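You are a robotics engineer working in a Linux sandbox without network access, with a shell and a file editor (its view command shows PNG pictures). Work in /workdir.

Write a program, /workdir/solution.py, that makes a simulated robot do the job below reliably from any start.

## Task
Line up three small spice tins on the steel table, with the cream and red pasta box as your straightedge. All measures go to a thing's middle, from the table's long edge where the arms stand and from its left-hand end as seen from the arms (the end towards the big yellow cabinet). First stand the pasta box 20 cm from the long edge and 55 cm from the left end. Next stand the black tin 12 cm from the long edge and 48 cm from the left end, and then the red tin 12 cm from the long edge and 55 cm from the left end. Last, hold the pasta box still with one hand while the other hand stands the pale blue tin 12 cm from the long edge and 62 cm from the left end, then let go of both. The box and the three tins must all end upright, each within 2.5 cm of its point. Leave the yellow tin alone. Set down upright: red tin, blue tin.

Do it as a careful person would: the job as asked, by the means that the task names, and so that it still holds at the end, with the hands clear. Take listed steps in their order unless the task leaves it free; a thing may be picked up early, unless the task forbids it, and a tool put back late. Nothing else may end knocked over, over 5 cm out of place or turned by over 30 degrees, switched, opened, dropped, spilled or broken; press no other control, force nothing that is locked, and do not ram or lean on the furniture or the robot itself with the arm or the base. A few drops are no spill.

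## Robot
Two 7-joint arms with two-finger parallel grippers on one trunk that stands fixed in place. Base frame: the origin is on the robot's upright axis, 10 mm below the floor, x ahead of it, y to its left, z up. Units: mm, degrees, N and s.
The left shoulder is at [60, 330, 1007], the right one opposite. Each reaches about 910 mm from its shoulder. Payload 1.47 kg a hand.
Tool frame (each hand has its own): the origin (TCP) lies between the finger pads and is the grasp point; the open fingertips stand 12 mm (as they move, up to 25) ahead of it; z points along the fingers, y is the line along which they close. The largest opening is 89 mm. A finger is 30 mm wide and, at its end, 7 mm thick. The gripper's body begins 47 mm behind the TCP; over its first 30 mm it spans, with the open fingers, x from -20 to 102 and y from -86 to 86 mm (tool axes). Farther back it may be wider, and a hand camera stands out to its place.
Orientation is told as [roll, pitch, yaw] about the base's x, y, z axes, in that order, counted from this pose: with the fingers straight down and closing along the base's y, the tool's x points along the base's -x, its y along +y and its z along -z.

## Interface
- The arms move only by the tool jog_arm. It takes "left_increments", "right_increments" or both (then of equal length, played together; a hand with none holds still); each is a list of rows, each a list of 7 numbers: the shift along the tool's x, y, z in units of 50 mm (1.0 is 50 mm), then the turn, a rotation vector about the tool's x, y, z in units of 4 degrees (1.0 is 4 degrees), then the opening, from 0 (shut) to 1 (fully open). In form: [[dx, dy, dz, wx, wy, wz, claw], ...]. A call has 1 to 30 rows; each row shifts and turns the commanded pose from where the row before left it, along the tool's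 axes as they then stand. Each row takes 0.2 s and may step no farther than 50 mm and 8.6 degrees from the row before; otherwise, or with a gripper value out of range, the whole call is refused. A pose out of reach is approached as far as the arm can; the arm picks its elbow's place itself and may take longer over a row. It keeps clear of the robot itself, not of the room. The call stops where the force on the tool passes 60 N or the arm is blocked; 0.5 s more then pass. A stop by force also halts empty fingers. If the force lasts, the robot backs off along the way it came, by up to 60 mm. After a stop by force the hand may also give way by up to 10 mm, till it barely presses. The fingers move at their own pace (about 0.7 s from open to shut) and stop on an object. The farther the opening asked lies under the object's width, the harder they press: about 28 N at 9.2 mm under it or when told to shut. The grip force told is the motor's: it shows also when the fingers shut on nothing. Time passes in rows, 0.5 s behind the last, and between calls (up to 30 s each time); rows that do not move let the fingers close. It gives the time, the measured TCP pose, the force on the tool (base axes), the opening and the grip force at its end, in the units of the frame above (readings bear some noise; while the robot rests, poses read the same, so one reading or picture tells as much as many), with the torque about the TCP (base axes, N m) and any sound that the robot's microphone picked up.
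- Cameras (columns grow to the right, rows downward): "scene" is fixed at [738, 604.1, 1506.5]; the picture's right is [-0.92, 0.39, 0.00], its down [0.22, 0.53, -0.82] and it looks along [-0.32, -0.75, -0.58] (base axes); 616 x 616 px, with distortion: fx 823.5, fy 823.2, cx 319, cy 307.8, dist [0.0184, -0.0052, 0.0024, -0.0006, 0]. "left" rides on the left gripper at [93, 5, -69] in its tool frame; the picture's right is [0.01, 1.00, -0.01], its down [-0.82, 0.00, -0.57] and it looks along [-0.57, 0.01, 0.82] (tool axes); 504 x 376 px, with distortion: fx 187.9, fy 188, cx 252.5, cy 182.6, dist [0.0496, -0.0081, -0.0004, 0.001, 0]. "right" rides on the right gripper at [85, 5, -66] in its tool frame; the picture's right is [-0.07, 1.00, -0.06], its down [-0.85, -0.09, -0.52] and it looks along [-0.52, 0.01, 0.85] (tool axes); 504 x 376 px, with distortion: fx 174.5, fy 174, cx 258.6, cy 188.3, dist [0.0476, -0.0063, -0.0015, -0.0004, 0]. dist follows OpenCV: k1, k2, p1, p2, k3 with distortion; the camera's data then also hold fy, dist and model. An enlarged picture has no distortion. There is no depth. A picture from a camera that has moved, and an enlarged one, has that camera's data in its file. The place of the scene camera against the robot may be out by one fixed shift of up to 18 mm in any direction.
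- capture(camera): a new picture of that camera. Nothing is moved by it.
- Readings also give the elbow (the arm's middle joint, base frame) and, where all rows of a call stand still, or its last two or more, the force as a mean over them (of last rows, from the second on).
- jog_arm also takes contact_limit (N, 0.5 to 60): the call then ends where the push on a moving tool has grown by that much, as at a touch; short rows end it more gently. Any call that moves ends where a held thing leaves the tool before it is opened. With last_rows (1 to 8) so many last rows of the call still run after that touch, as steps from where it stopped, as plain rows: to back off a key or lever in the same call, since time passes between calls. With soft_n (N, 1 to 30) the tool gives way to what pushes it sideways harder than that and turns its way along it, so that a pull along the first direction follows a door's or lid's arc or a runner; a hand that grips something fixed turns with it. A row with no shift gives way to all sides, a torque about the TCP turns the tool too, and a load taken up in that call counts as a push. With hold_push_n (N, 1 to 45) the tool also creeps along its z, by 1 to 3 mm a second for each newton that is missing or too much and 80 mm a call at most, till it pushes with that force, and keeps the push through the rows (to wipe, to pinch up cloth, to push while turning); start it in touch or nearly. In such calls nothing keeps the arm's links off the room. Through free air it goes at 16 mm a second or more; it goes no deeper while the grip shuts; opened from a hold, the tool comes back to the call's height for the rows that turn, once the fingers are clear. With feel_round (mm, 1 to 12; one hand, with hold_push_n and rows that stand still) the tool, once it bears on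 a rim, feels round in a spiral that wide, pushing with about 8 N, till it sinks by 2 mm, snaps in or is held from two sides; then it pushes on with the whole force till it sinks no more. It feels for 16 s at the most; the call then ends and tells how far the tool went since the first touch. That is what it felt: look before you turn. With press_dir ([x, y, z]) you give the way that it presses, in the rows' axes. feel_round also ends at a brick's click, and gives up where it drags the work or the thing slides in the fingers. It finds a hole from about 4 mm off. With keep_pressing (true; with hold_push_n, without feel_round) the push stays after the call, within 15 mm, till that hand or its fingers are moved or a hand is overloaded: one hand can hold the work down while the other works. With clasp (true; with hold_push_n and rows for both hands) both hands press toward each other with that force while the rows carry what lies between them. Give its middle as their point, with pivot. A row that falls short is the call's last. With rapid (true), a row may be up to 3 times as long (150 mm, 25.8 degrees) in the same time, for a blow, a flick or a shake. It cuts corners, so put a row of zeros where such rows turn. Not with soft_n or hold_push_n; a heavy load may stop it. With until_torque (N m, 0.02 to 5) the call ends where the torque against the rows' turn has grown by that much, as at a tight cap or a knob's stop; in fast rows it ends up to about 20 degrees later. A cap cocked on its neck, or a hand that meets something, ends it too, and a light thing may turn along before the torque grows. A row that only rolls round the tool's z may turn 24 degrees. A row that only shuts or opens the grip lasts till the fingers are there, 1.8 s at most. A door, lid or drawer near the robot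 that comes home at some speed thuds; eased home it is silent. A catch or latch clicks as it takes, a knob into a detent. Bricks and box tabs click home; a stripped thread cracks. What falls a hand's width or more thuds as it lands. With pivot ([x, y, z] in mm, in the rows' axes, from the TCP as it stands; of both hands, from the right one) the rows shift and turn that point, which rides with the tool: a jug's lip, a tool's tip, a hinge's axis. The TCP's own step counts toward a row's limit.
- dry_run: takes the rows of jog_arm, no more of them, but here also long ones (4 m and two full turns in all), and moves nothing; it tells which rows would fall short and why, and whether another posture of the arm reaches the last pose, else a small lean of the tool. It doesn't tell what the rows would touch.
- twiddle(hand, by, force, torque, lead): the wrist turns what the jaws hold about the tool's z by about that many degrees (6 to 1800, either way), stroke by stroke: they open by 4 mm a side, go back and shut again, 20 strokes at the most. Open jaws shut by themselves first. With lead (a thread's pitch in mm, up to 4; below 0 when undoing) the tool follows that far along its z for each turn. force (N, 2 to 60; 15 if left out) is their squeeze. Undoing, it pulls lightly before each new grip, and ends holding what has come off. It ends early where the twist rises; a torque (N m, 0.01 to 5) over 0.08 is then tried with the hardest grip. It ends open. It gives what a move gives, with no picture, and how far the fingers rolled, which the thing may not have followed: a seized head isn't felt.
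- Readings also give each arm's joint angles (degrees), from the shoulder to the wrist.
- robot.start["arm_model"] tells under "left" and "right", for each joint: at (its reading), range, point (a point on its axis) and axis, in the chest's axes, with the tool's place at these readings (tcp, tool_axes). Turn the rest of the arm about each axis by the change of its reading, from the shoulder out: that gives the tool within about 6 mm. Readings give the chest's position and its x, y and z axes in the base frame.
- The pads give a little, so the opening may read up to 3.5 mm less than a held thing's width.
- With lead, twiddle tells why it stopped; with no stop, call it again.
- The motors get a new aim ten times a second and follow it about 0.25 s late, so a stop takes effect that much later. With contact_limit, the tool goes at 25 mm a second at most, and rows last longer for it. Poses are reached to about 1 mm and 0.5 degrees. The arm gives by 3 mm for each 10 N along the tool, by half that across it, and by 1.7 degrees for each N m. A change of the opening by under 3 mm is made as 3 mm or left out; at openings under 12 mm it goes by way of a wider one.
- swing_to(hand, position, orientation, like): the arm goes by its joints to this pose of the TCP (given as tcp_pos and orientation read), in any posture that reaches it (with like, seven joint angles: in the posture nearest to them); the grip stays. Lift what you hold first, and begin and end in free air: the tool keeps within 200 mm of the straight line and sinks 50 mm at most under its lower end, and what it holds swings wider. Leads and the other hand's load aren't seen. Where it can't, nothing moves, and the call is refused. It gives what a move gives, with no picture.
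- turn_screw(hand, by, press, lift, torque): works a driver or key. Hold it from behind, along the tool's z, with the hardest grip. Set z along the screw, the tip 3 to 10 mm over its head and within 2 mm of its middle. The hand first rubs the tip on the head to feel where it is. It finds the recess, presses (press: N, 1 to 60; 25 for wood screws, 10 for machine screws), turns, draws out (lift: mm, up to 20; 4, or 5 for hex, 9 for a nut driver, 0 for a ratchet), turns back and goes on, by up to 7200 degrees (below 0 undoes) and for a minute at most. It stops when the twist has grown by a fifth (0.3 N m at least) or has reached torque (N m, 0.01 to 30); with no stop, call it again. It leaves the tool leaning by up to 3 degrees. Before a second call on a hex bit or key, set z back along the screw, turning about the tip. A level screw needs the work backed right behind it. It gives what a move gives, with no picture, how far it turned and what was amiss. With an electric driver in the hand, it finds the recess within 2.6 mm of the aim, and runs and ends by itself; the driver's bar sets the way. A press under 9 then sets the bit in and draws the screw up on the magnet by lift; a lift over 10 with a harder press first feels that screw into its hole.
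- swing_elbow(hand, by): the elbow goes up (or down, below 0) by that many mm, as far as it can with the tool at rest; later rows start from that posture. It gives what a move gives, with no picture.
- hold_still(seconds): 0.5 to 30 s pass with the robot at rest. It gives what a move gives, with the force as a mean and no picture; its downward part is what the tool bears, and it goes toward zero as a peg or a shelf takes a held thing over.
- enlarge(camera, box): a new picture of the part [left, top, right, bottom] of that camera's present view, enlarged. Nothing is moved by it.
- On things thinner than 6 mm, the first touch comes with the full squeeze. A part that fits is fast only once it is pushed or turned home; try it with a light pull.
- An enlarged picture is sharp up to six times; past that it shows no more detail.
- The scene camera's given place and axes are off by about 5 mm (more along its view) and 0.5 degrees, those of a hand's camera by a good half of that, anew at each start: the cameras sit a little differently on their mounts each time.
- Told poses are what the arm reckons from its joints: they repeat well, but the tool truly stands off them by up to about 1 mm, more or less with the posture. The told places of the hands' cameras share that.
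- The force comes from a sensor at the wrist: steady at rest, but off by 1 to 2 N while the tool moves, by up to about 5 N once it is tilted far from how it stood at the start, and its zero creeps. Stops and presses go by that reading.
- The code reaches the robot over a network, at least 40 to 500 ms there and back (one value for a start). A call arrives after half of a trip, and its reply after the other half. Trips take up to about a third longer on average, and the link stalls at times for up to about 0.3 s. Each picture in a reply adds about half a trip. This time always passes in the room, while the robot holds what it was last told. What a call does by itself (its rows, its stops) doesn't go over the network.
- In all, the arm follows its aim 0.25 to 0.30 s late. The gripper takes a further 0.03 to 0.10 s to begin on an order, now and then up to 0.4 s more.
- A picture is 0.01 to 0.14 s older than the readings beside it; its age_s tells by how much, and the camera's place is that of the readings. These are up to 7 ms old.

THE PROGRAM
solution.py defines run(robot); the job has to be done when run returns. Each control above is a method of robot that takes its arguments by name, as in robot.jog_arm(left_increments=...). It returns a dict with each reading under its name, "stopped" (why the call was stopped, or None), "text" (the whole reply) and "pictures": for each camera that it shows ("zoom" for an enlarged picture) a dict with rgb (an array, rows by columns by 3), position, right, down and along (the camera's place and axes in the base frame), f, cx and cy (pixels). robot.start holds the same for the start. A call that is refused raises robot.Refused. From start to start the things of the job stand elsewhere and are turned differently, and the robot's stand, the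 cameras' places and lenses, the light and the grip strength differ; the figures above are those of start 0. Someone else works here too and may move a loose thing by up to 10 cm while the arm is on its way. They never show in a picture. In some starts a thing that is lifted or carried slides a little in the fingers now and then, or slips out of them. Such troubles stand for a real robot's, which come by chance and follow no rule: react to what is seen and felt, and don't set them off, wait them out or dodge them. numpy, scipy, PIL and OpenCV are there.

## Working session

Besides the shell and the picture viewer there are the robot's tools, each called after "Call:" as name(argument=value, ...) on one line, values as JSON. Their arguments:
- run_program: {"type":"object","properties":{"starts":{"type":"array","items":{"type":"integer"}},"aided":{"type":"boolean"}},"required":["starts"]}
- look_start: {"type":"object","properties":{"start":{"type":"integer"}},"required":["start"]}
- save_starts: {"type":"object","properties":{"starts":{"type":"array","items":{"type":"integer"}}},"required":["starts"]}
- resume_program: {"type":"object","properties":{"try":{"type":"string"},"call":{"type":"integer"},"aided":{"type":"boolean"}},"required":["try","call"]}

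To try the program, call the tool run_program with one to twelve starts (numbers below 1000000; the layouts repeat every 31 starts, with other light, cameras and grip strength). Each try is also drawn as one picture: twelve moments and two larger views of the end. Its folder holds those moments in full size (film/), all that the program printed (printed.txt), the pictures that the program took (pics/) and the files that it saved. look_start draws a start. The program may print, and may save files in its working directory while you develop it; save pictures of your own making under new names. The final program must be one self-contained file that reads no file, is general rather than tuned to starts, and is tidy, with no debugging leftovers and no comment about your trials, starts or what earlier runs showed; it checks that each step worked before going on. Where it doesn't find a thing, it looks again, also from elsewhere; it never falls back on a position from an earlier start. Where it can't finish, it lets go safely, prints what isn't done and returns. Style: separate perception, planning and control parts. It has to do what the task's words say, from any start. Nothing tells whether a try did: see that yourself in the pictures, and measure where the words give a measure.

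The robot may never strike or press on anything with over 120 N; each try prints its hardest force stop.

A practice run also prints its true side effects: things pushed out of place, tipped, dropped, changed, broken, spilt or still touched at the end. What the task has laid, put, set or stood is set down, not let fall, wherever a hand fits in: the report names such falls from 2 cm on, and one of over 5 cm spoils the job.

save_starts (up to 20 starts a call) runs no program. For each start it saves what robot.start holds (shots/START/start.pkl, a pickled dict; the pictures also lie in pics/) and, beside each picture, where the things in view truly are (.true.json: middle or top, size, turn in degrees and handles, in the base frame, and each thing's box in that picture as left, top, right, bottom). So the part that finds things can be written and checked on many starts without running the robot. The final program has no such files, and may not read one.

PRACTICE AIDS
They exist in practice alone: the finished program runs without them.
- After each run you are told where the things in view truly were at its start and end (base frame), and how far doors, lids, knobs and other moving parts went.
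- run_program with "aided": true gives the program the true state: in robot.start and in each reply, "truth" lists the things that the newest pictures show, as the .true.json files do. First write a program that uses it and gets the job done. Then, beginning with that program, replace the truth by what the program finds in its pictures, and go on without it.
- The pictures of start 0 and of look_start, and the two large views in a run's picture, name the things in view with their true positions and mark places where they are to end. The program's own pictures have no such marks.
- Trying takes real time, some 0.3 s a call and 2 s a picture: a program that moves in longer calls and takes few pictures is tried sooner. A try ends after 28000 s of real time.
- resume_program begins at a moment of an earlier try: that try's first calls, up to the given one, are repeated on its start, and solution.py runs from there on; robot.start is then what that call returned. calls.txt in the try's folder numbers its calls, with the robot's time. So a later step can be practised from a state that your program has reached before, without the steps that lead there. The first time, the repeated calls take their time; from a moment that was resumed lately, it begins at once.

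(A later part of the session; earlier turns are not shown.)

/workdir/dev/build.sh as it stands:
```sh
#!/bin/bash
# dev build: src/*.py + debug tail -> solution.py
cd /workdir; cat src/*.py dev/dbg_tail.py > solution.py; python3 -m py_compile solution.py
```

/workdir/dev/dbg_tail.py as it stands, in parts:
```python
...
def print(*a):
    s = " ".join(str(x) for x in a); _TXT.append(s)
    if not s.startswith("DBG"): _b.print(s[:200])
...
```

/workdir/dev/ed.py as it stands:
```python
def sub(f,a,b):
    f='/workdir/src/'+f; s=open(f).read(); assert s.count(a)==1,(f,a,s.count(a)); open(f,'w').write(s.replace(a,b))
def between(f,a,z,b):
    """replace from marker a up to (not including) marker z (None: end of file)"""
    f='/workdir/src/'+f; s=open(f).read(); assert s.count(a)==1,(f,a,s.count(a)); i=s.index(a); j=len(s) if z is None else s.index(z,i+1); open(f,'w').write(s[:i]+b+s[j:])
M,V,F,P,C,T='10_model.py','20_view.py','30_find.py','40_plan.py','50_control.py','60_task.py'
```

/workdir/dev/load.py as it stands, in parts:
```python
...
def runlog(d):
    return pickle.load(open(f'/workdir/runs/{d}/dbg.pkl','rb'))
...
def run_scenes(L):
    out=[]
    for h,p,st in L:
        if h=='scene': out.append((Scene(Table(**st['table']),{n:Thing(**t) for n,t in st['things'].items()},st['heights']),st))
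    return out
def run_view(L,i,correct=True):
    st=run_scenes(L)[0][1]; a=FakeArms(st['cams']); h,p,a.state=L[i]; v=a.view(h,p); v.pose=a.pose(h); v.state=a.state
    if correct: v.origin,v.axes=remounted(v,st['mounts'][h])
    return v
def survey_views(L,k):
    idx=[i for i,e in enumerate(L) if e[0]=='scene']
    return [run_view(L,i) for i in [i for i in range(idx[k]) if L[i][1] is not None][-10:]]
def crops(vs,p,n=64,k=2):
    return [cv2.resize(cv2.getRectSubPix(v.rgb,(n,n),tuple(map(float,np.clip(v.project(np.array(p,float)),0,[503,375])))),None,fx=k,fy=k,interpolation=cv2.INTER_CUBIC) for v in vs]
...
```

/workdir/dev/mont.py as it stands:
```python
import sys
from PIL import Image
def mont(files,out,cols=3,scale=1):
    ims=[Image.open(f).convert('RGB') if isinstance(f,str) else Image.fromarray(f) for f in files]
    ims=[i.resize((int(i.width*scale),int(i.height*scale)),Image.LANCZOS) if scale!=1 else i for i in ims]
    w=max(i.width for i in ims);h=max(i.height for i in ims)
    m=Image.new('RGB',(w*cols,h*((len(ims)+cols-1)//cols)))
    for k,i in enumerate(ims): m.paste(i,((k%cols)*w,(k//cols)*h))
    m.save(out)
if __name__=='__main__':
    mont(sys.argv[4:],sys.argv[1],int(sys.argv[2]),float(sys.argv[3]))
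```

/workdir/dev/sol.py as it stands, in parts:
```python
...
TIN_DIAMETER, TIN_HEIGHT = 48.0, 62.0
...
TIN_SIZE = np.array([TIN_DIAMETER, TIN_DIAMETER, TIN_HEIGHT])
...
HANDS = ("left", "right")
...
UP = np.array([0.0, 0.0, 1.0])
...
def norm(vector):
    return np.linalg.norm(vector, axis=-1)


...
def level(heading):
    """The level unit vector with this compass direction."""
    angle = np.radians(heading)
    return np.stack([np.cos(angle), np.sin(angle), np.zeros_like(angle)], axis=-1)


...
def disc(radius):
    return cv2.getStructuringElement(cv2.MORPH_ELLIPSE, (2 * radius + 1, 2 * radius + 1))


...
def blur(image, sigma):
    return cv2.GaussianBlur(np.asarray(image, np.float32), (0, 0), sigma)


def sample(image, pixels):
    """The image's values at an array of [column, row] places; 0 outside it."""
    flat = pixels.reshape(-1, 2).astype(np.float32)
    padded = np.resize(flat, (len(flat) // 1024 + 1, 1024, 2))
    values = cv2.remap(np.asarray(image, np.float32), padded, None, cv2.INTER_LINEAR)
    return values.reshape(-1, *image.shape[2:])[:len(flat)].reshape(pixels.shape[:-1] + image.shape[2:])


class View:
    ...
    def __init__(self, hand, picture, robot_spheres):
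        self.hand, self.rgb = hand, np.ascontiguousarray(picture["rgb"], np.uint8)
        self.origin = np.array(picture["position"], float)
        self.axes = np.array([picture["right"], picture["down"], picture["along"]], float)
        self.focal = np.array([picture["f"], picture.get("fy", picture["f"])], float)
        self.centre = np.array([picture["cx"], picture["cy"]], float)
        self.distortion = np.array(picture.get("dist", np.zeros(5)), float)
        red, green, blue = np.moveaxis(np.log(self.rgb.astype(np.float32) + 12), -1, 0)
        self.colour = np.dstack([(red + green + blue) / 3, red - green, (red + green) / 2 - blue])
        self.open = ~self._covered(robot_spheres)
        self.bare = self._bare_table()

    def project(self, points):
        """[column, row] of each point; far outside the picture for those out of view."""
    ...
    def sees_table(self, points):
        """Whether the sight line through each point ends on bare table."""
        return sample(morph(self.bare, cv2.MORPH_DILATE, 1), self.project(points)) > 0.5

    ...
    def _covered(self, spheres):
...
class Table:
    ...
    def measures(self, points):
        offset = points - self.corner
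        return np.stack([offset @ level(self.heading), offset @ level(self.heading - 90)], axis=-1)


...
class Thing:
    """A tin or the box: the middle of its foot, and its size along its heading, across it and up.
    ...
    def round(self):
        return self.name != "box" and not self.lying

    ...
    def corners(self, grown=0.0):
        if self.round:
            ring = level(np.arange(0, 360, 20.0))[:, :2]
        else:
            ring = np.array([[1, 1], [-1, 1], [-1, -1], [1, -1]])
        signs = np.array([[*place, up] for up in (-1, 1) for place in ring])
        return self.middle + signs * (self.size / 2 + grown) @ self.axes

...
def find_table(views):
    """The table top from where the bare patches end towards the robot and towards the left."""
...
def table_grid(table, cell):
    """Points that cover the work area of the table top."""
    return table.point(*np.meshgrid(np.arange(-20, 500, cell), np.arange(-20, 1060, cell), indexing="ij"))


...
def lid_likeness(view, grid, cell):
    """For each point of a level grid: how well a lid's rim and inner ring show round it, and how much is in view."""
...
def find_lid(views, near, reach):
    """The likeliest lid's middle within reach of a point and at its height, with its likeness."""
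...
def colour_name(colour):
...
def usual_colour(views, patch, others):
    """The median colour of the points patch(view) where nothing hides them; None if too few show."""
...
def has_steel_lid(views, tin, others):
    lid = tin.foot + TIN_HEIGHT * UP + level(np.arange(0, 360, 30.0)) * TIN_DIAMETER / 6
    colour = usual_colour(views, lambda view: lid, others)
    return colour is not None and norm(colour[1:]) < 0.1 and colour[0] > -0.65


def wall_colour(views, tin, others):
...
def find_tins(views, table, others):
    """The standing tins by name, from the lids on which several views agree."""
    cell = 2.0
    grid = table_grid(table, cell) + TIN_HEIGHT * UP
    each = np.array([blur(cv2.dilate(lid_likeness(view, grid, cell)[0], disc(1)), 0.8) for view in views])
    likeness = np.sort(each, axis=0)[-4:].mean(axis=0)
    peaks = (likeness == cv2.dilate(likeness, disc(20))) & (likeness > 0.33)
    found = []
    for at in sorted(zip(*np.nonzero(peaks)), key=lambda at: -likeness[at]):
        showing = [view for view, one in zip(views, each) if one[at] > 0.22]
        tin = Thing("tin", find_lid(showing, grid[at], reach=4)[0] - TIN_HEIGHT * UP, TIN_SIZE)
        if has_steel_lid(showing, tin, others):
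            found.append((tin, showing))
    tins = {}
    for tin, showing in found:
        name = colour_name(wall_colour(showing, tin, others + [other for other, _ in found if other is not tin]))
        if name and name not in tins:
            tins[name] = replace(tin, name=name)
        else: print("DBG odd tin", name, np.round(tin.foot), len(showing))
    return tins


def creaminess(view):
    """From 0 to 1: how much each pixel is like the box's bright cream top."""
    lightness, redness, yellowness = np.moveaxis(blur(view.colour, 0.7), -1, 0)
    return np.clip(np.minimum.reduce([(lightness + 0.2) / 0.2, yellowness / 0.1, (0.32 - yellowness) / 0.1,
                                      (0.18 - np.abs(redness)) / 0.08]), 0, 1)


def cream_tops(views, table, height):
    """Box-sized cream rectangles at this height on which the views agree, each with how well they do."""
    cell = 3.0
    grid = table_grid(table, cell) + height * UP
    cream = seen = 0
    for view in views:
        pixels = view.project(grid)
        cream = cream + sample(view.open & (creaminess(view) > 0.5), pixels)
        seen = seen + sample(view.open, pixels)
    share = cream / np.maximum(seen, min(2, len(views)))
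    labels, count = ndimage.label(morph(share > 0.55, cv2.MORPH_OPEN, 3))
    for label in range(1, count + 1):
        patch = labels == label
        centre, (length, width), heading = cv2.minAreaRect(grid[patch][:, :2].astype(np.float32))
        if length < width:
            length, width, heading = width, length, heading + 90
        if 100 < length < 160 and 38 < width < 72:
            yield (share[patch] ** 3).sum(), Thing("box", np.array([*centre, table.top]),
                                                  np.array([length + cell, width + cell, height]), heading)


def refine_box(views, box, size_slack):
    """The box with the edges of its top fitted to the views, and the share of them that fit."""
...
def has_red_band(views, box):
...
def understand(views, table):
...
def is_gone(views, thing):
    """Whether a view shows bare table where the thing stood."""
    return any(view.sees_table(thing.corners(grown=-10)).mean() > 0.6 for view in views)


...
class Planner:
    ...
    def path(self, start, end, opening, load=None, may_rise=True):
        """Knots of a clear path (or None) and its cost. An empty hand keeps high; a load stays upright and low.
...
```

View /workdir/dev/m0.png

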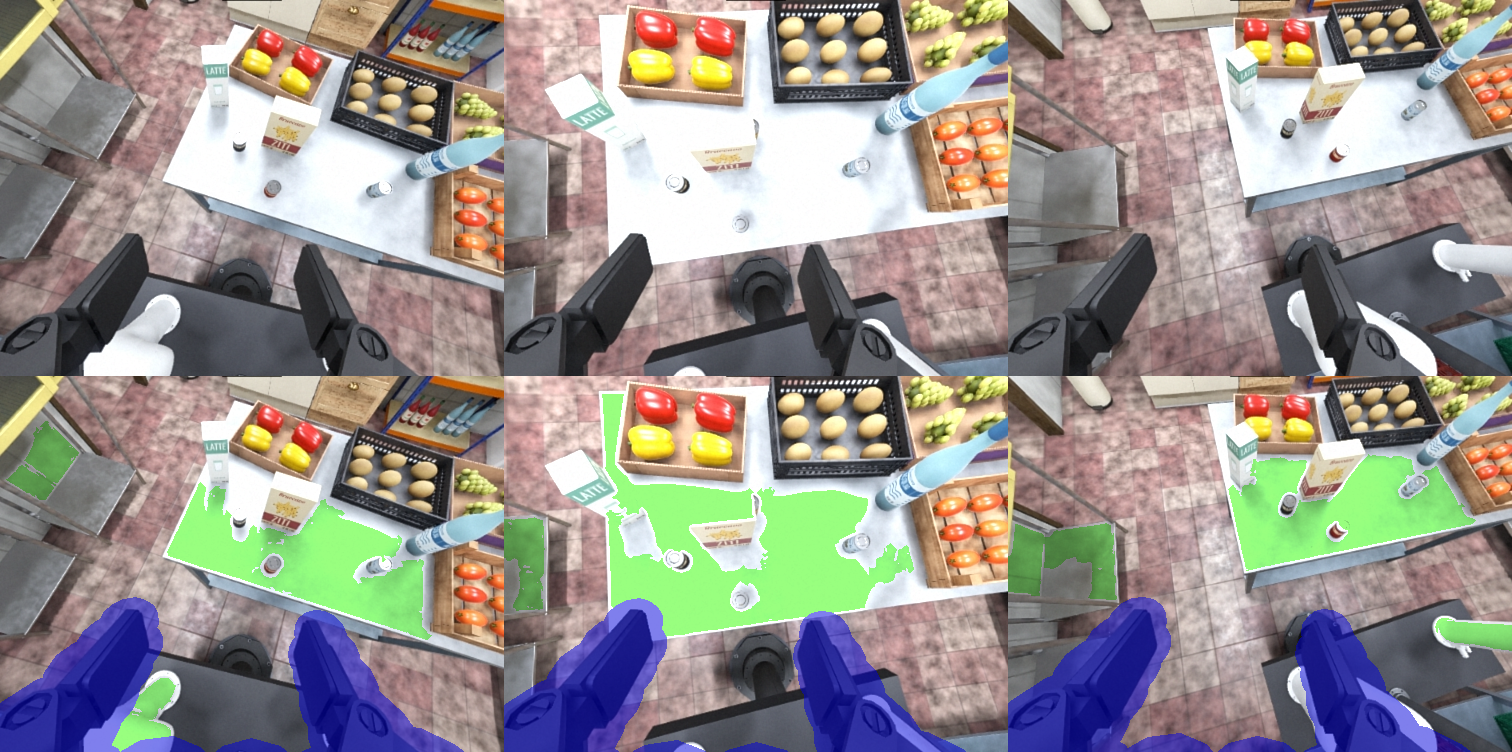

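```bash
cd /workdir/dev && python3 - <<'E'
from ed import *
sub(V,'''        self.open = ~self._covered(robot_spheres)
''','''        self.burnt_out = blur(self.rgb, 0.7).min(axis=-1) > 236
        self.open = ~self._covered(robot_spheres)
''')
between(F,'def creaminess(','    share = cream /','''def creaminess(view):
    """From 0 to 1: how much each pixel is like the box's bright cream top, which may be burnt out to white."""
    lightness, redness, yellowness = np.moveaxis(blur(view.colour, 0.7), -1, 0)
    cream = np.minimum.reduce([(lightness + 0.2) / 0.2, yellowness / 0.1, (0.32 - yellowness) / 0.1,
                               (0.18 - np.abs(redness)) / 0.08])
    return np.clip(cream, blur(view.burnt_out & ~view.bare, 0.7), 1)


def cream_tops(views, table, height):
    """Box-sized cream rectangles at this height on which the views agree, each with how well they do."""
    cell = 3.0
    grid = table_grid(table, cell) + height * UP
    cream = seen = 0
    for view in views:
        pixels = view.project(grid)
        cream = cream + sample(view.open & (creaminess(view) > 0.5), pixels)
        seen = seen + sample(view.open & ~(view.burnt_out & view.bare), pixels)
''')
E
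cat > expo.py <<'E'
from load import *
from multiprocessing import Pool
sol.print=lambda *a:None
cv2.setNumThreads(1)
def views(L,k,levels):
    idx=[i for i,e in enumerate(L) if e[0]=='scene']; ids=[i for i in range(idx[k]) if L[i][1] is not None][-10:]
    vs=[run_view(L,i) for i in ids]
    if levels is None: return vs
    g={h:l/np.mean([np.median(v.rgb[v.bare]) for v in vs if v.hand==h]) for h,l in zip(HANDS,levels)}
    M=list(L)
    for i in ids:
        h,p,st=L[i]; p=dict(p); p['rgb']=np.clip(p['rgb']*g[h],0,255).astype('u1'); M[i]=(h,p,st)
    return [run_view(M,i) for i in ids]
def one(a):
    run,k,levels=a; L=runlog(run); ref=run_scenes(L)[k][0]; vs=views(L,k,levels)
    tb=find_table(vs); s=f'{run} {k} {levels} table '+(str(np.round(tb.corner-ref.table.corner)) if tb else 'NONE')
    sc=understand(vs,ref.table)
    for n in ('box','black','red','blue','yellow'):
        s+=f' {n} '+('MISS' if n not in sc.things else f'{norm(sc.things[n].foot-ref.things[n].foot):.0f}' if n in ref.things else str(sc.things[n].foot))
    if 'box' in sc.things: s+=f" size {np.round(sc.things['box'].size-(ref.things['box'].size if 'box' in ref.things else 0))}"
    return s+f' lost {((ref.heights>sc.heights+40)).sum()} extra {((ref.heights+40<sc.heights)).sum()}'
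if __name__=='__main__':
    jobs=[('019_start72',k,None) for k in range(2)]+[(f'019_start{s}',k,l) for l in eval(sys.argv[1]) for s,k in ((62,0),(64,-1),(67,0),(68,0),(70,-1))]
    with Pool(2) as p: print('\n'.join(p.map(one,jobs)))
E
OMP_NUM_THREADS=1 OPENBLAS_NUM_THREADS=1 python3 expo.py "[(200,255),(228,228),(245,245),(110,110)]"
```

```text
019_start72 0 None table [0. 0. 0.] box [751.2  65.5 892.3] black 0 red 0 blue 0 yellow 0 size [137.  58. 194.] lost 800 extra 0
019_start72 1 None table [-0.  0.  0.] box [751.9  65.8 892.3] black 0 red 0 blue 0 yellow 0 size [136.  58. 195.] lost 802 extra 0
019_start62 0 (200, 255) table [-0. -0.  0.] box 0 black 1 red 0 blue 0 yellow 0 size [ 1. -0.  1.] lost 292 extra 1558
019_start64 -1 (200, 255) table [-0. -0.  1.] box 0 black 0 red 0 blue 0 yellow 0 size [-0.  0. -0.] lost 146 extra 658
019_start67 0 (200, 255) table [-0.  0.  0.] box 0 black 0 red 0 blue 0 yellow 0 size [ 1.  1. -0.] lost 716 extra 143
019_start68 0 (200, 255) table [-0.  0.  0.] box 0 black 0 red 1 blue 0 yellow 0 size [ 0.  0. -0.] lost 352 extra 602
019_start70 -1 (200, 255) table [-0. -0. -0.] box 0 black 0 red 0 blue 0 yellow 1 size [-1. -0. -0.] lost 81 extra 611
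019_start62 0 (228, 228) table [-0.  0. -0.] box MISS black 1 red 0 blue 0 yellow 0 lost 249 extra 745
019_start64 -1 (228, 228) table [-0. -0.  1.] box 0 black 0 red 0 blue 0 yellow 0 size [-0.  0. -0.] lost 139 extra 233
019_start67 0 (228, 228) table [ 0.  0. -0.] box 1 black 0 red MISS blue 0 yellow 0 size [-0.  3.  0.] lost 32 extra 164
019_start68 0 (228, 228) table [-0.  0. -0.] box 0 black 0 red 1 blue 0 yellow 0 size [0. 1. 0.] lost 142 extra 27
019_start70 -1 (228, 228) table [-0. -0. -0.] box 0 black 0 red 0 blue 0 yellow 0 size [0. 1. 0.] lost 90 extra 250
019_start62 0 (245, 245) table [-0.  0. -0.] box 1 black 0 red 0 blue 0 yellow 0 size [-2. -2. -1.] lost 240 extra 1674
019_start64 -1 (245, 245) table [-0. -0.  1.] box 1 black 0 red 0 blue 0 yellow 0 size [-0. -1. -1.] lost 362 extra 1161
019_start67 0 (245, 245) table [-0.  0. -0.] box 1 black 0 red MISS blue 0 yellow 0 size [1. 3. 0.] lost 675 extra 444
019_start68 0 (245, 245) table [-0.  0. -0.] box 0 black 0 red 1 blue 1 yellow 0 size [-0.  0. -0.] lost 94 extra 1233
019_start70 -1 (245, 245) table [-0. -0. -0.] box MISS black 0 red 0 blue 0 yellow 0 lost 16 extra 2124
019_start62 0 (110, 110) table [0. 0. 0.] box 0 black 0 red 0 blue 0 yellow 0 size [ 0. -0. -0.] lost 98 extra 0
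019_start64 -1 (110, 110) table [-0. -0.  1.] box 0 black 0 red 0 blue 0 yellow 0 size [ 0. -0. -0.] lost 91 extra 15
019_start67 0 (110, 110) table [-0. -0. -0.] box 0 black 0 red 0 blue 0 yellow 0 size [ 0. -0. -0.] lost 124 extra 252
019_start68 0 (110, 110) table [ 0.  0. -0.] box 0 black 0 red 0 blue 0 yellow 0 size [-0.  0. -0.] lost 38 extra 10
019_start70 -1 (110, 110) table [-0. -0. -0.] box 0 black 0 red 0 blue 0 yellow 0 size [ 0.  0. -0.] lost 231 extra 571
```

```bash
cd /workdir/dev && python3 - <<'E'
from expo import *
np.set_printoptions(precision=2)
ims=[]
for run,k,lv in (('019_start62',0,(228,228)),('019_start70',-1,(245,245))):
    L=runlog(run); sc=run_scenes(L)[k][0]; vs=views(L,k,lv)
    tops=[top for height in range(160,225,8) for top in cream_tops(vs,sc.table,height)]
    for s,b in sorted(tops,key=lambda t:-t[0])[:3]:
        r,share=refine_box(vs,b,10); print(round(s),b.foot,b.size,round(b.heading),'->',r.foot,r.size,round(share,2),has_red_band(vs,r))
    b=sc.things['box']; p=b.foot+b.size[2]*UP
    print(run,[ (tuple(sample(blur(v.rgb,1.5),v.project(p[None]))[0].astype(int).tolist()), round(float(sample(blur(v.colour,1.5),v.project(p[None]))[0,2]),2)) for v in vs])
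    ims+=crops(vs,p,130,1)
    for v in vs: v.rgb=np.dstack([(creaminess(v)*255).astype('u1')]*3)
    ims+=crops(vs,p,130,1)
L=runlog('019_start67'); sc=run_scenes(L)[0][0]
for lv in (None,(228,228)):
    vs=views(L,0,lv); t=sc.things['red']; oth=[o for o in sc.things.values() if o is not t]
    lk=[find_lid([v],t.foot+62*UP,4)[1] for v in vs]; sh=[v for v,l in zip(vs,lk) if l>.22]
    print(np.array(lk), usual_colour(sh,lambda v:t.foot + TIN_HEIGHT * UP + level(np.arange(0, 360, 30.0)) * TIN_DIAMETER / 6,oth), wall_colour(sh,t,oth))
ims+=crops(vs,t.middle,43,3)
mont(ims,'/workdir/dev/m0.png',10,1.2)
E
```

```text
019_start62 [((255, 255, 243), -0.02), ((0, 0, 0), 0.0), ((255, 255, 225), 0.05), ((0, 0, 0), 0.0), ((39, 35, 29), 0.11), ((0, 0, 0), 0.0), ((255, 255, 238), -0.0), ((255, 255, 231), 0.04), ((255, 255, 250), -0.05), ((255, 255, 229), 0.05)]
019_start70 [((255, 255, 230), 0.04), ((255, 255, 228), 0.03), ((255, 255, 240), 0.04), ((0, 0, 0), 0.0), ((255, 255, 242), 0.01), ((255, 255, 232), 0.02), ((0, 0, 0), 0.0), ((255, 255, 224), 0.05), ((255, 255, 232), 0.02), ((255, 255, 255), -0.0)]
[0.19 0.   0.19 0.   0.14 0.31 0.31 0.29 0.31 0.33] [-0.07  0.02  0.01] [-1.07  0.43  0.33]
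[0.19 0.   0.13 0.   0.14 0.31 0.2  0.22 0.31 0.33] [-0.1   0.01  0.01] [-1.07  0.45  0.35]
```

View /workdir/dev/m0.png

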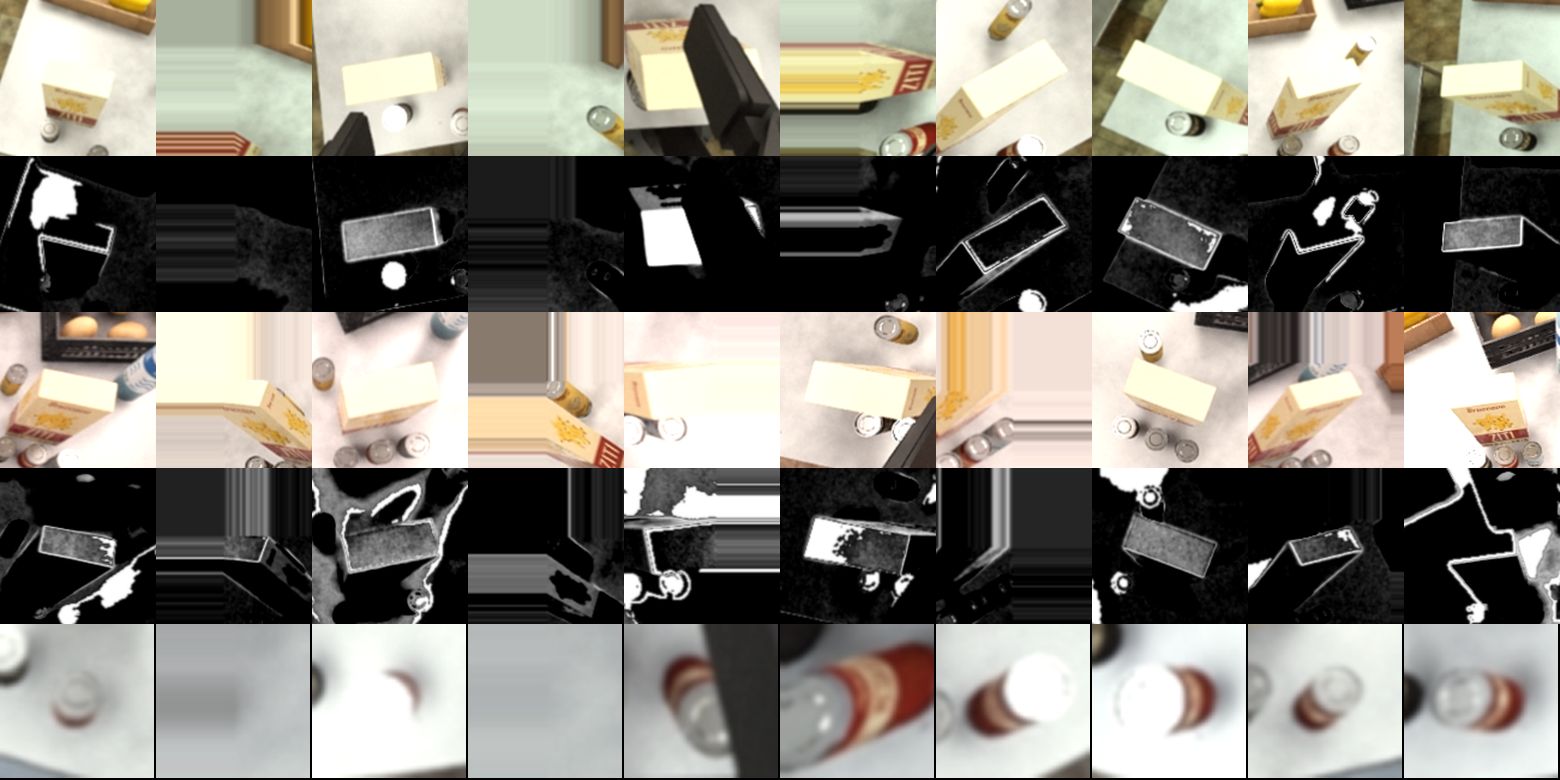

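```bash
cd /workdir/dev && python3 - <<'E'
from ed import *
sub(V,'blur(self.rgb, 0.7).min(axis=-1) > 236','np.median(blur(self.rgb, 0.7), axis=-1) > 249')
E
cat > lidstat.py <<'E'
from load import *
from multiprocessing import Pool
cv2.setNumThreads(1)
def one(a):
    run,k=a; L=runlog(run); sc=run_scenes(L)[k][0]; views=survey_views(L,k); table=sc.table
    others=[t for t in sc.things.values() if t.name=='box']
    grid = table_grid(table, 2.0) + TIN_HEIGHT * UP
    each = np.array([blur(cv2.dilate(lid_likeness(view, grid, 2.0)[0], disc(1)), 0.8) for view in views])
    likeness = np.sort(each, axis=0)[-4:].mean(axis=0)
    out=[]
    for at in zip(*np.nonzero((likeness == cv2.dilate(likeness, disc(20))) & (likeness > 0.2))):
        showing = [view for view, o in zip(views, each) if o[at] > min(0.22,0.67*likeness[at])]
        tin = Thing("tin", find_lid(showing, grid[at], reach=4)[0] - TIN_HEIGHT * UP, TIN_SIZE)
        true=[n for n,t in sc.things.items() if norm(t.foot-tin.foot)<10 and t.round]
        if true or has_steel_lid(showing,tin,others):
            name=colour_name(wall_colour(showing,tin,[t for t in sc.things.values() if t.name not in true]))
            bare=np.mean([v.sees_table(tin.corners(grown=-10)).mean() for v in showing])
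            out.append((run,k,true[0] if true else None,name,round(float(likeness[at]),2),round(float(bare),2),is_gone(views,tin),np.round(table.measures(tin.foot)).tolist()))
    return out
if __name__=='__main__':
    runs=[os.path.basename(d) for d in sorted(glob.glob('/workdir/runs/01[1239]_*'))]
    with Pool(2) as p: R=sum(p.map(one,[(r,k) for r in runs for k in (0,-1)]),[])
    print('true',np.percentile([r[4] for r in R if r[2]],[0,1,5,25,50]))
    for r in sorted([r for r in R if r[2]],key=lambda r:r[4])[:8]: print(r)
    F=sorted([r for r in R if not r[2] and r[3]],key=lambda r:-r[4]); print(len(F),'false')
    for r in F[:22]: print(r)
E
OMP_NUM_THREADS=1 OPENBLAS_NUM_THREADS=1 python3 lidstat.py
```

```text
true [0.4 0.5 0.5 0.5 0.6]
('019_start67', 0, 'red', 'red', 0.36, 0.0, False, [71.0, 247.0])
('013_start39', -1, 'red', 'red', 0.44, 0.0, False, [120.0, 551.0])
('013_start39', -1, 'black', 'black', 0.45, 0.0, False, [121.0, 480.0])
('019_start65', -1, 'black', 'black', 0.45, 0.0, False, [119.0, 481.0])
('012_start47', 0, 'yellow', 'yellow', 0.46, 0.0, False, [408.0, 470.0])
('013_start45', -1, 'black', 'black', 0.46, 0.02, False, [121.0, 479.0])
('013_start66', -1, 'red', 'red', 0.47, 0.0, False, [120.0, 550.0])
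('011_start6', 0, 'black', 'black', 0.48, 0.0, False, [113.0, 318.0])
66 false
('012_start15', 0, None, 'yellow', 0.29, 0.0, False, [376.0, 1037.0])
('012_start15', -1, None, 'yellow', 0.29, 0.0, False, [376.0, 1038.0])
('013_start39', 0, None, 'yellow', 0.29, 0.0, False, [375.0, 1038.0])
('013_start78', -1, None, 'blue', 0.29, 0.56, True, [351.0, 488.0])
('013_start41', 0, None, 'blue', 0.28, 0.0, False, [362.0, 971.0])
('011_start6', 0, None, 'red', 0.27, 0.09, False, [375.0, 1038.0])
('011_start6', -1, None, 'red', 0.27, 0.09, False, [374.0, 1039.0])
('011_start8', -1, None, 'blue', 0.27, 0.01, False, [364.0, 720.0])
('013_start38', -1, None, 'yellow', 0.27, 0.0, False, [375.0, 1039.0])
('019_start72', 0, None, 'yellow', 0.27, 0.0, False, [375.0, 1010.0])
('011_start8', 0, None, 'blue', 0.26, 0.0, False, [364.0, 720.0])
('012_start47', -1, None, 'blue', 0.26, 0.25, True, [349.0, 487.0])
('013_start39', 0, None, 'blue', 0.26, 0.0, False, [366.0, 729.0])
('013_start40', 0, None, 'yellow', 0.26, 0.0, True, [373.0, 1039.0])
('013_start45', 0, None, 'yellow', 0.26, 0.0, False, [375.0, 1009.0])
('019_start40', 0, None, 'yellow', 0.26, 0.0, True, [374.0, 1040.0])
('019_start40', -1, None, 'yellow', 0.26, 0.0, True, [374.0, 1041.0])
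('019_start64', 0, None, 'red', 0.26, 0.0, True, [374.0, 1040.0])
('013_start38', 0, None, 'yellow', 0.25, 0.0, False, [375.0, 1039.0])
('013_start45', -1, None, 'yellow', 0.25, 0.0, False, [376.0, 1009.0])
('013_start41', -1, None, 'blue', 0.24, 0.0, False, [329.0, 861.0])
('013_start78', -1, None, 'blue', 0.24, 0.06, True, [404.0, 204.0])
```

```bash
cd /workdir/dev && python3 - <<'E'
from ed import *
sub(F,'(likeness > 0.33)','(likeness > 0.31)')
E
OMP_NUM_THREADS=1 OPENBLAS_NUM_THREADS=1 python3 expo.py "[(255,190),(215,215),(228,228),(245,245)]" | sed 's/019_start//; s/table \[[^]]*\]//'; cd ..; dev/build.sh
```

```text
72 0 None  box [751.4  65.7 892.3] black 0 red 0 blue 0 yellow 0 size [136.  58. 194.] lost 800 extra 0
72 1 None  box [752.   66.1 892.3] black 0 red 0 blue 0 yellow 0 size [136.  58. 195.] lost 796 extra 0
62 0 (255, 190)  box 1 black 0 red 0 blue 0 yellow 0 size [ 0. -0. -0.] lost 188 extra 371
64 -1 (255, 190)  box 0 black 0 red 0 blue 0 yellow 0 size [ 0. -1. -0.] lost 256 extra 232
67 0 (255, 190)  box 0 black 0 red 2 blue 0 yellow 0 size [-1. -0. -1.] lost 62 extra 41
68 0 (255, 190)  box 1 black 0 red 1 blue 1 yellow 0 size [-1.  0. -1.] lost 80 extra 352
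70 -1 (255, 190)  box 0 black 0 red 0 blue 0 yellow 0 size [-1. -0. -1.] lost 4 extra 840
62 0 (215, 215)  box 0 black 1 red 0 blue 0 yellow 0 size [0. 1. 0.] lost 204 extra 95
64 -1 (215, 215)  box 0 black 0 red 0 blue 0 yellow 0 size [ 0. -0. -0.] lost 12 extra 31
67 0 (215, 215)  box 0 black 0 red 0 blue 0 yellow 0 size [ 0.  0. -0.] lost 45 extra 25
68 0 (215, 215)  box 0 black 0 red 1 blue 0 yellow 0 size [-0.  0.  0.] lost 103 extra 27
70 -1 (215, 215)  box 0 black 0 red 0 blue 0 yellow 0 size [-0.  0.  0.] lost 8 extra 12
62 0 (228, 228)  box 0 black 1 red 0 blue 0 yellow 0 size [-1.  1. -0.] lost 249 extra 180
64 -1 (228, 228)  box 0 black 0 red 0 blue 0 yellow 0 size [-0.  0. -0.] lost 139 extra 233
67 0 (228, 228)  box 1 black 0 red 3 blue 0 yellow 0 size [0. 2. 0.] lost 32 extra 12
68 0 (228, 228)  box 0 black 0 red 1 blue 0 yellow 0 size [-0.  1.  0.] lost 142 extra 27
70 -1 (228, 228)  box 1 black 0 red 0 blue 0 yellow 0 size [-2.  0. -1.] lost 90 extra 250
62 0 (245, 245)  box 1 black 0 red 0 blue 0 yellow 0 size [-0. -1. -0.] lost 240 extra 1674
64 -1 (245, 245)  box 1 black 0 red 0 blue 0 yellow 0 size [-0. -1. -0.] lost 362 extra 1161
67 0 (245, 245)  box 0 black 0 red 3 blue 0 yellow 0 size [1. 2. 0.] lost 675 extra 300
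68 0 (245, 245)  box 0 black 0 red 1 blue 1 yellow 0 size [-0.  0. -0.] lost 94 extra 1233
70 -1 (245, 245)  box 0 black 0 red 0 blue 0 yellow 0 size [-2. -2. -1.] lost 16 extra 1159
```

Call:
run_program(starts=[72,73,74,75,76,77,79,80,81,42,43,46])

```text
start 72: the program ran to its end; ended at 705 s after 373 calls; force stops 0; side effects: none; picture: runs/020_start72/film.png
truly, at the start (base frame, mm): pasta box middle [752.0, 64.0, 990.0], turned 86.0 degrees; sorting table edge top [587.0, -269.0, 892.0], turned 86.0 degrees; pepper tin middle [705.0, 212.0, 922.0], turned 151.0 degrees; chilli powder tin middle [563.0, 61.0, 922.0], turned -97.0 degrees; aniseed tin middle [657.0, -310.0, 922.0], turned 33.0 degrees
truly, at the end (base frame, mm): pasta box middle [668.0, -125.0, 990.0], turned 87.0 degrees; sorting table edge top [587.0, -269.0, 892.0], turned 86.0 degrees; pepper tin middle [593.0, -49.0, 922.0], turned 148.0 degrees; chilli powder tin middle [588.0, -119.0, 922.0], turned -119.0 degrees; aniseed tin middle [583.0, -189.0, 922.0], turned 40.0 degrees
Looking again: the pasta box slipped out of the fingers
Looking again: the black tin was held up on its way and set down
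Looking again: the pasta box is not where it was
Looking again: something has been moved

start 73: the program ran to its end; ended at 432 s after 227 calls; force stops 0; side effects: none; picture: runs/020_start73/film.png
truly, at the start (base frame, mm): pasta box middle [653.0, 226.0, 1001.0], turned 91.0 degrees; sorting table edge top [539.0, -190.0, 909.0], turned 91.0 degrees; pepper tin middle [580.0, 348.0, 940.0], turned 42.0 degrees; chilli powder tin middle [499.0, 140.0, 940.0], turned 124.0 degrees; aniseed tin middle [628.0, -176.0, 940.0], turned 99.0 degrees; passata bottle middle [573.0, -349.0, 1019.0], turned -179.0 degrees
truly, at the end (base frame, mm): pasta box middle [608.0, -30.0, 1001.0], turned 91.0 degrees; sorting table edge top [539.0, -190.0, 909.0], turned 91.0 degrees; pepper tin middle [526.0, 29.0, 940.0], turned 0.0 degrees; chilli powder tin middle [527.0, -41.0, 940.0], turned 117.0 degrees; aniseed tin middle [529.0, -115.0, 940.0], turned 86.0 degrees; passata bottle middle [573.0, -349.0, 1019.0], turned -179.0 degrees; plum tomato middle [533.0, -544.0, 943.0], turned 133.0 degrees

start 74: the program ran to its end; ended at 511 s after 273 calls; force stops 0; side effects: none; picture: runs/020_start74/film.png
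truly, at the start (base frame, mm): pasta box middle [647.0, 256.0, 990.0], turned 93.0 degrees; sorting table edge top [573.0, -247.0, 893.0], turned 93.0 degrees; pepper tin middle [504.0, 128.0, 924.0], turned 79.0 degrees; chilli powder tin middle [483.0, 48.0, 924.0], turned -145.0 degrees; aniseed tin middle [641.0, -224.0, 924.0], turned -13.0 degrees; water bottle middle [681.0, -394.0, 1029.0], turned 91.0 degrees
truly, at the end (base frame, mm): pasta box middle [635.0, -93.0, 990.0], turned 93.0 degrees; sorting table edge top [573.0, -247.0, 893.0], turned 93.0 degrees; pepper tin middle [553.0, -30.0, 924.0], turned 51.0 degrees; chilli powder tin middle [557.0, -99.0, 924.0], turned -123.0 degrees; aniseed tin middle [560.0, -168.0, 924.0], turned -20.0 degrees
Looking again: the pale blue tin is not where it was

start 75: the program ran to its end; ended at 453 s after 256 calls; force stops 0; side effects: none; picture: runs/020_start75/film.png
truly, at the start (base frame, mm): pasta box middle [701.0, 94.0, 1001.0], turned 88.0 degrees; sorting table edge top [575.0, -311.0, 900.0], turned 88.0 degrees; pepper tin middle [610.0, 136.0, 931.0], turned -94.0 degrees; chilli powder tin middle [510.0, -61.0, 931.0], turned -97.0 degrees; aniseed tin middle [562.0, -362.0, 931.0], turned -108.0 degrees; water bottle middle [536.0, 280.0, 1040.0], turned -4.0 degrees
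truly, at the end (base frame, mm): pasta box middle [649.0, -163.0, 1001.0], turned 88.0 degrees; sorting table edge top [575.0, -311.0, 900.0], turned 88.0 degrees; pepper tin middle [572.0, -94.0, 931.0], turned -144.0 degrees; chilli powder tin middle [569.0, -164.0, 931.0], turned -15.0 degrees; aniseed tin middle [570.0, -230.0, 931.0], turned -115.0 degrees; water bottle middle [536.0, 280.0, 1040.0], turned -4.0 degrees; milk carton middle [694.0, -490.0, 1004.0], turned -36.0 degrees
Looking again: the black tin is not where it was

start 76: the program ran to its end; ended at 393 s after 224 calls; force stops 0; side effects: none; picture: runs/020_start76/film.png
truly, at the start (base frame, mm): pasta box middle [684.0, 156.0, 987.0], turned 90.0 degrees; sorting table edge top [568.0, -238.0, 897.0], turned 90.0 degrees; pepper tin middle [601.0, 144.0, 928.0], turned -80.0 degrees; chilli powder tin middle [531.0, 121.0, 928.0], turned 90.0 degrees; aniseed tin middle [594.0, -306.0, 928.0], turned -71.0 degrees
truly, at the end (base frame, mm): pasta box middle [637.0, -87.0, 987.0], turned 89.0 degrees; sorting table edge top [568.0, -238.0, 897.0], turned 90.0 degrees; pepper tin middle [561.0, -18.0, 928.0], turned -80.0 degrees; chilli powder tin middle [558.0, -88.0, 928.0], turned 90.0 degrees; aniseed tin middle [560.0, -156.0, 928.0], turned -71.0 degrees

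start 77: the program ran to its end; ended at 369 s after 224 calls; force stops 0; side effects: none; picture: runs/020_start77/film.png
truly, at the start (base frame, mm): pasta box middle [622.0, 183.0, 985.0], turned 89.0 degrees; sorting table edge top [581.0, -262.0, 890.0], turned 89.0 degrees; pepper tin middle [529.0, 233.0, 921.0], turned -49.0 degrees; chilli powder tin middle [497.0, 42.0, 921.0], turned -9.0 degrees; aniseed tin middle [534.0, -319.0, 921.0], turned -65.0 degrees
truly, at the end (base frame, mm): pasta box middle [652.0, -112.0, 985.0], turned 89.0 degrees; sorting table edge top [581.0, -262.0, 890.0], turned 89.0 degrees; pepper tin middle [573.0, -43.0, 921.0], turned -71.0 degrees; chilli powder tin middle [574.0, -111.0, 921.0], turned 6.0 degrees; aniseed tin middle [572.0, -181.0, 921.0], turned -50.0 degrees

start 79: the program ran to its end; ended at 908 s after 496 calls; force stops 0; side effects: none; picture: runs/020_start79/film.png
truly, at the start (base frame, mm): pasta box middle [704.0, 181.0, 997.0], turned 83.0 degrees; sorting table edge top [500.0, -348.0, 896.0], turned 83.0 degrees; pepper tin middle [575.0, 97.0, 927.0], turned -82.0 degrees; chilli powder tin middle [504.0, -8.0, 927.0], turned -154.0 degrees; aniseed tin middle [558.0, -342.0, 927.0], turned -1.0 degrees; passata bottle middle [640.0, -49.0, 1006.0], turned 32.0 degrees
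truly, at the end (base frame, mm): pasta box middle [585.0, -208.0, 997.0], turned 82.0 degrees; sorting table edge top [500.0, -348.0, 896.0], turned 83.0 degrees; pepper tin middle [516.0, -131.0, 927.0], turned -67.0 degrees; chilli powder tin middle [507.0, -199.0, 927.0], turned -154.0 degrees; aniseed tin middle [502.0, -268.0, 927.0], turned 37.0 degrees
Looking again: the pale blue tin was held up on its way and set down
Looking again: the left hand fell short
Looking again: the pale blue tin is not where it was

start 80: the program ran to its end; ended at 451 s after 256 calls; force stops 0; side effects: none; picture: runs/020_start80/film.png
truly, at the start (base frame, mm): pasta box middle [731.0, 43.0, 1002.0], turned 87.0 degrees; sorting table edge top [591.0, -321.0, 905.0], turned 87.0 degrees; pepper tin middle [599.0, 105.0, 936.0], turned -178.0 degrees; chilli powder tin middle [531.0, 35.0, 936.0], turned 88.0 degrees; aniseed tin middle [637.0, -399.0, 936.0], turned -157.0 degrees
truly, at the end (base frame, mm): pasta box middle [671.0, -184.0, 1002.0], turned 87.0 degrees; sorting table edge top [591.0, -321.0, 905.0], turned 87.0 degrees; pepper tin middle [595.0, -102.0, 936.0], turned -172.0 degrees; chilli powder tin middle [591.0, -173.0, 936.0], turned 60.0 degrees; aniseed tin middle [587.0, -242.0, 936.0], turned -120.0 degrees
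Looking again: the red tin is not where it was

start 81: the program ran to its end; ended at 503 s after 229 calls; force stops 0; side effects: none; picture: runs/020_start81/film.png
truly, at the start (base frame, mm): pasta box middle [739.0, 108.0, 979.0], turned 84.0 degrees; sorting table edge top [592.0, -312.0, 890.0], turned 84.0 degrees; pepper tin middle [650.0, 191.0, 921.0], turned 31.0 degrees; chilli powder tin middle [556.0, 85.0, 921.0], turned 26.0 degrees; aniseed tin middle [649.0, -383.0, 921.0], turned -29.0 degrees
truly, at the end (base frame, mm): pasta box middle [676.0, -168.0, 979.0], turned 84.0 degrees; sorting table edge top [592.0, -312.0, 890.0], turned 84.0 degrees; pepper tin middle [603.0, -92.0, 921.0], turned 31.0 degrees; chilli powder tin middle [597.0, -161.0, 921.0], turned -19.0 degrees; aniseed tin middle [590.0, -230.0, 921.0], turned -7.0 degrees

start 42: the program ran to its end; ended at 481 s after 261 calls; force stops 0; side effects: none; picture: runs/020_start42/film.png
truly, at the start (base frame, mm): pasta box middle [652.0, 226.0, 1001.0], turned 91.0 degrees; sorting table edge top [539.0, -189.0, 909.0], turned 91.0 degrees; pepper tin middle [580.0, 349.0, 940.0], turned 42.0 degrees; chilli powder tin middle [499.0, 140.0, 940.0], turned 124.0 degrees; aniseed tin middle [628.0, -175.0, 940.0], turned 99.0 degrees; passata bottle middle [573.0, -349.0, 1019.0], turned -179.0 degrees
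truly, at the end (base frame, mm): pasta box middle [605.0, -38.0, 1001.0], turned 91.0 degrees; sorting table edge top [539.0, -189.0, 909.0], turned 91.0 degrees; pepper tin middle [524.0, 27.0, 940.0], turned 19.0 degrees; chilli powder tin middle [526.0, -42.0, 940.0], turned 124.0 degrees; aniseed tin middle [526.0, -112.0, 940.0], turned 152.0 degrees; passata bottle middle [573.0, -349.0, 1019.0], turned -179.0 degrees; plum tomato middle [533.0, -544.0, 943.0], turned 133.0 degrees
Looking again: the red tin is not where it was

start 43: the program ran to its end; ended at 398 s after 227 calls; force stops 0; side effects: none; picture: runs/020_start43/film.png
truly, at the start (base frame, mm): pasta box middle [647.0, 256.0, 990.0], turned 93.0 degrees; sorting table edge top [573.0, -247.0, 893.0], turned 93.0 degrees; pepper tin middle [504.0, 128.0, 924.0], turned 79.0 degrees; chilli powder tin middle [483.0, 48.0, 924.0], turned -145.0 degrees; aniseed tin middle [641.0, -224.0, 924.0], turned -13.0 degrees
truly, at the end (base frame, mm): pasta box middle [637.0, -94.0, 990.0], turned 93.0 degrees; sorting table edge top [573.0, -247.0, 893.0], turned 93.0 degrees; pepper tin middle [553.0, -28.0, 924.0], turned 41.0 degrees; chilli powder tin middle [558.0, -99.0, 924.0], turned 169.0 degrees; aniseed tin middle [560.0, -168.0, 924.0], turned -21.0 degrees

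start 46: the program ran to its end; ended at 375 s after 228 calls; force stops 0; side effects: none; picture: runs/020_start46/film.png
truly, at the start (base frame, mm): pasta box middle [622.0, 183.0, 985.0], turned 89.0 degrees; sorting table edge top [581.0, -262.0, 890.0], turned 89.0 degrees; pepper tin middle [529.0, 233.0, 921.0], turned -49.0 degrees; chilli powder tin middle [497.0, 42.0, 921.0], turned -9.0 degrees; aniseed tin middle [534.0, -319.0, 921.0], turned -65.0 degrees
truly, at the end (base frame, mm): pasta box middle [654.0, -115.0, 985.0], turned 89.0 degrees; sorting table edge top [581.0, -262.0, 890.0], turned 89.0 degrees; pepper tin middle [574.0, -44.0, 921.0], turned -82.0 degrees; chilli powder tin middle [573.0, -115.0, 921.0], turned 5.0 degrees; aniseed tin middle [573.0, -184.0, 921.0], turned -36.0 degrees
```

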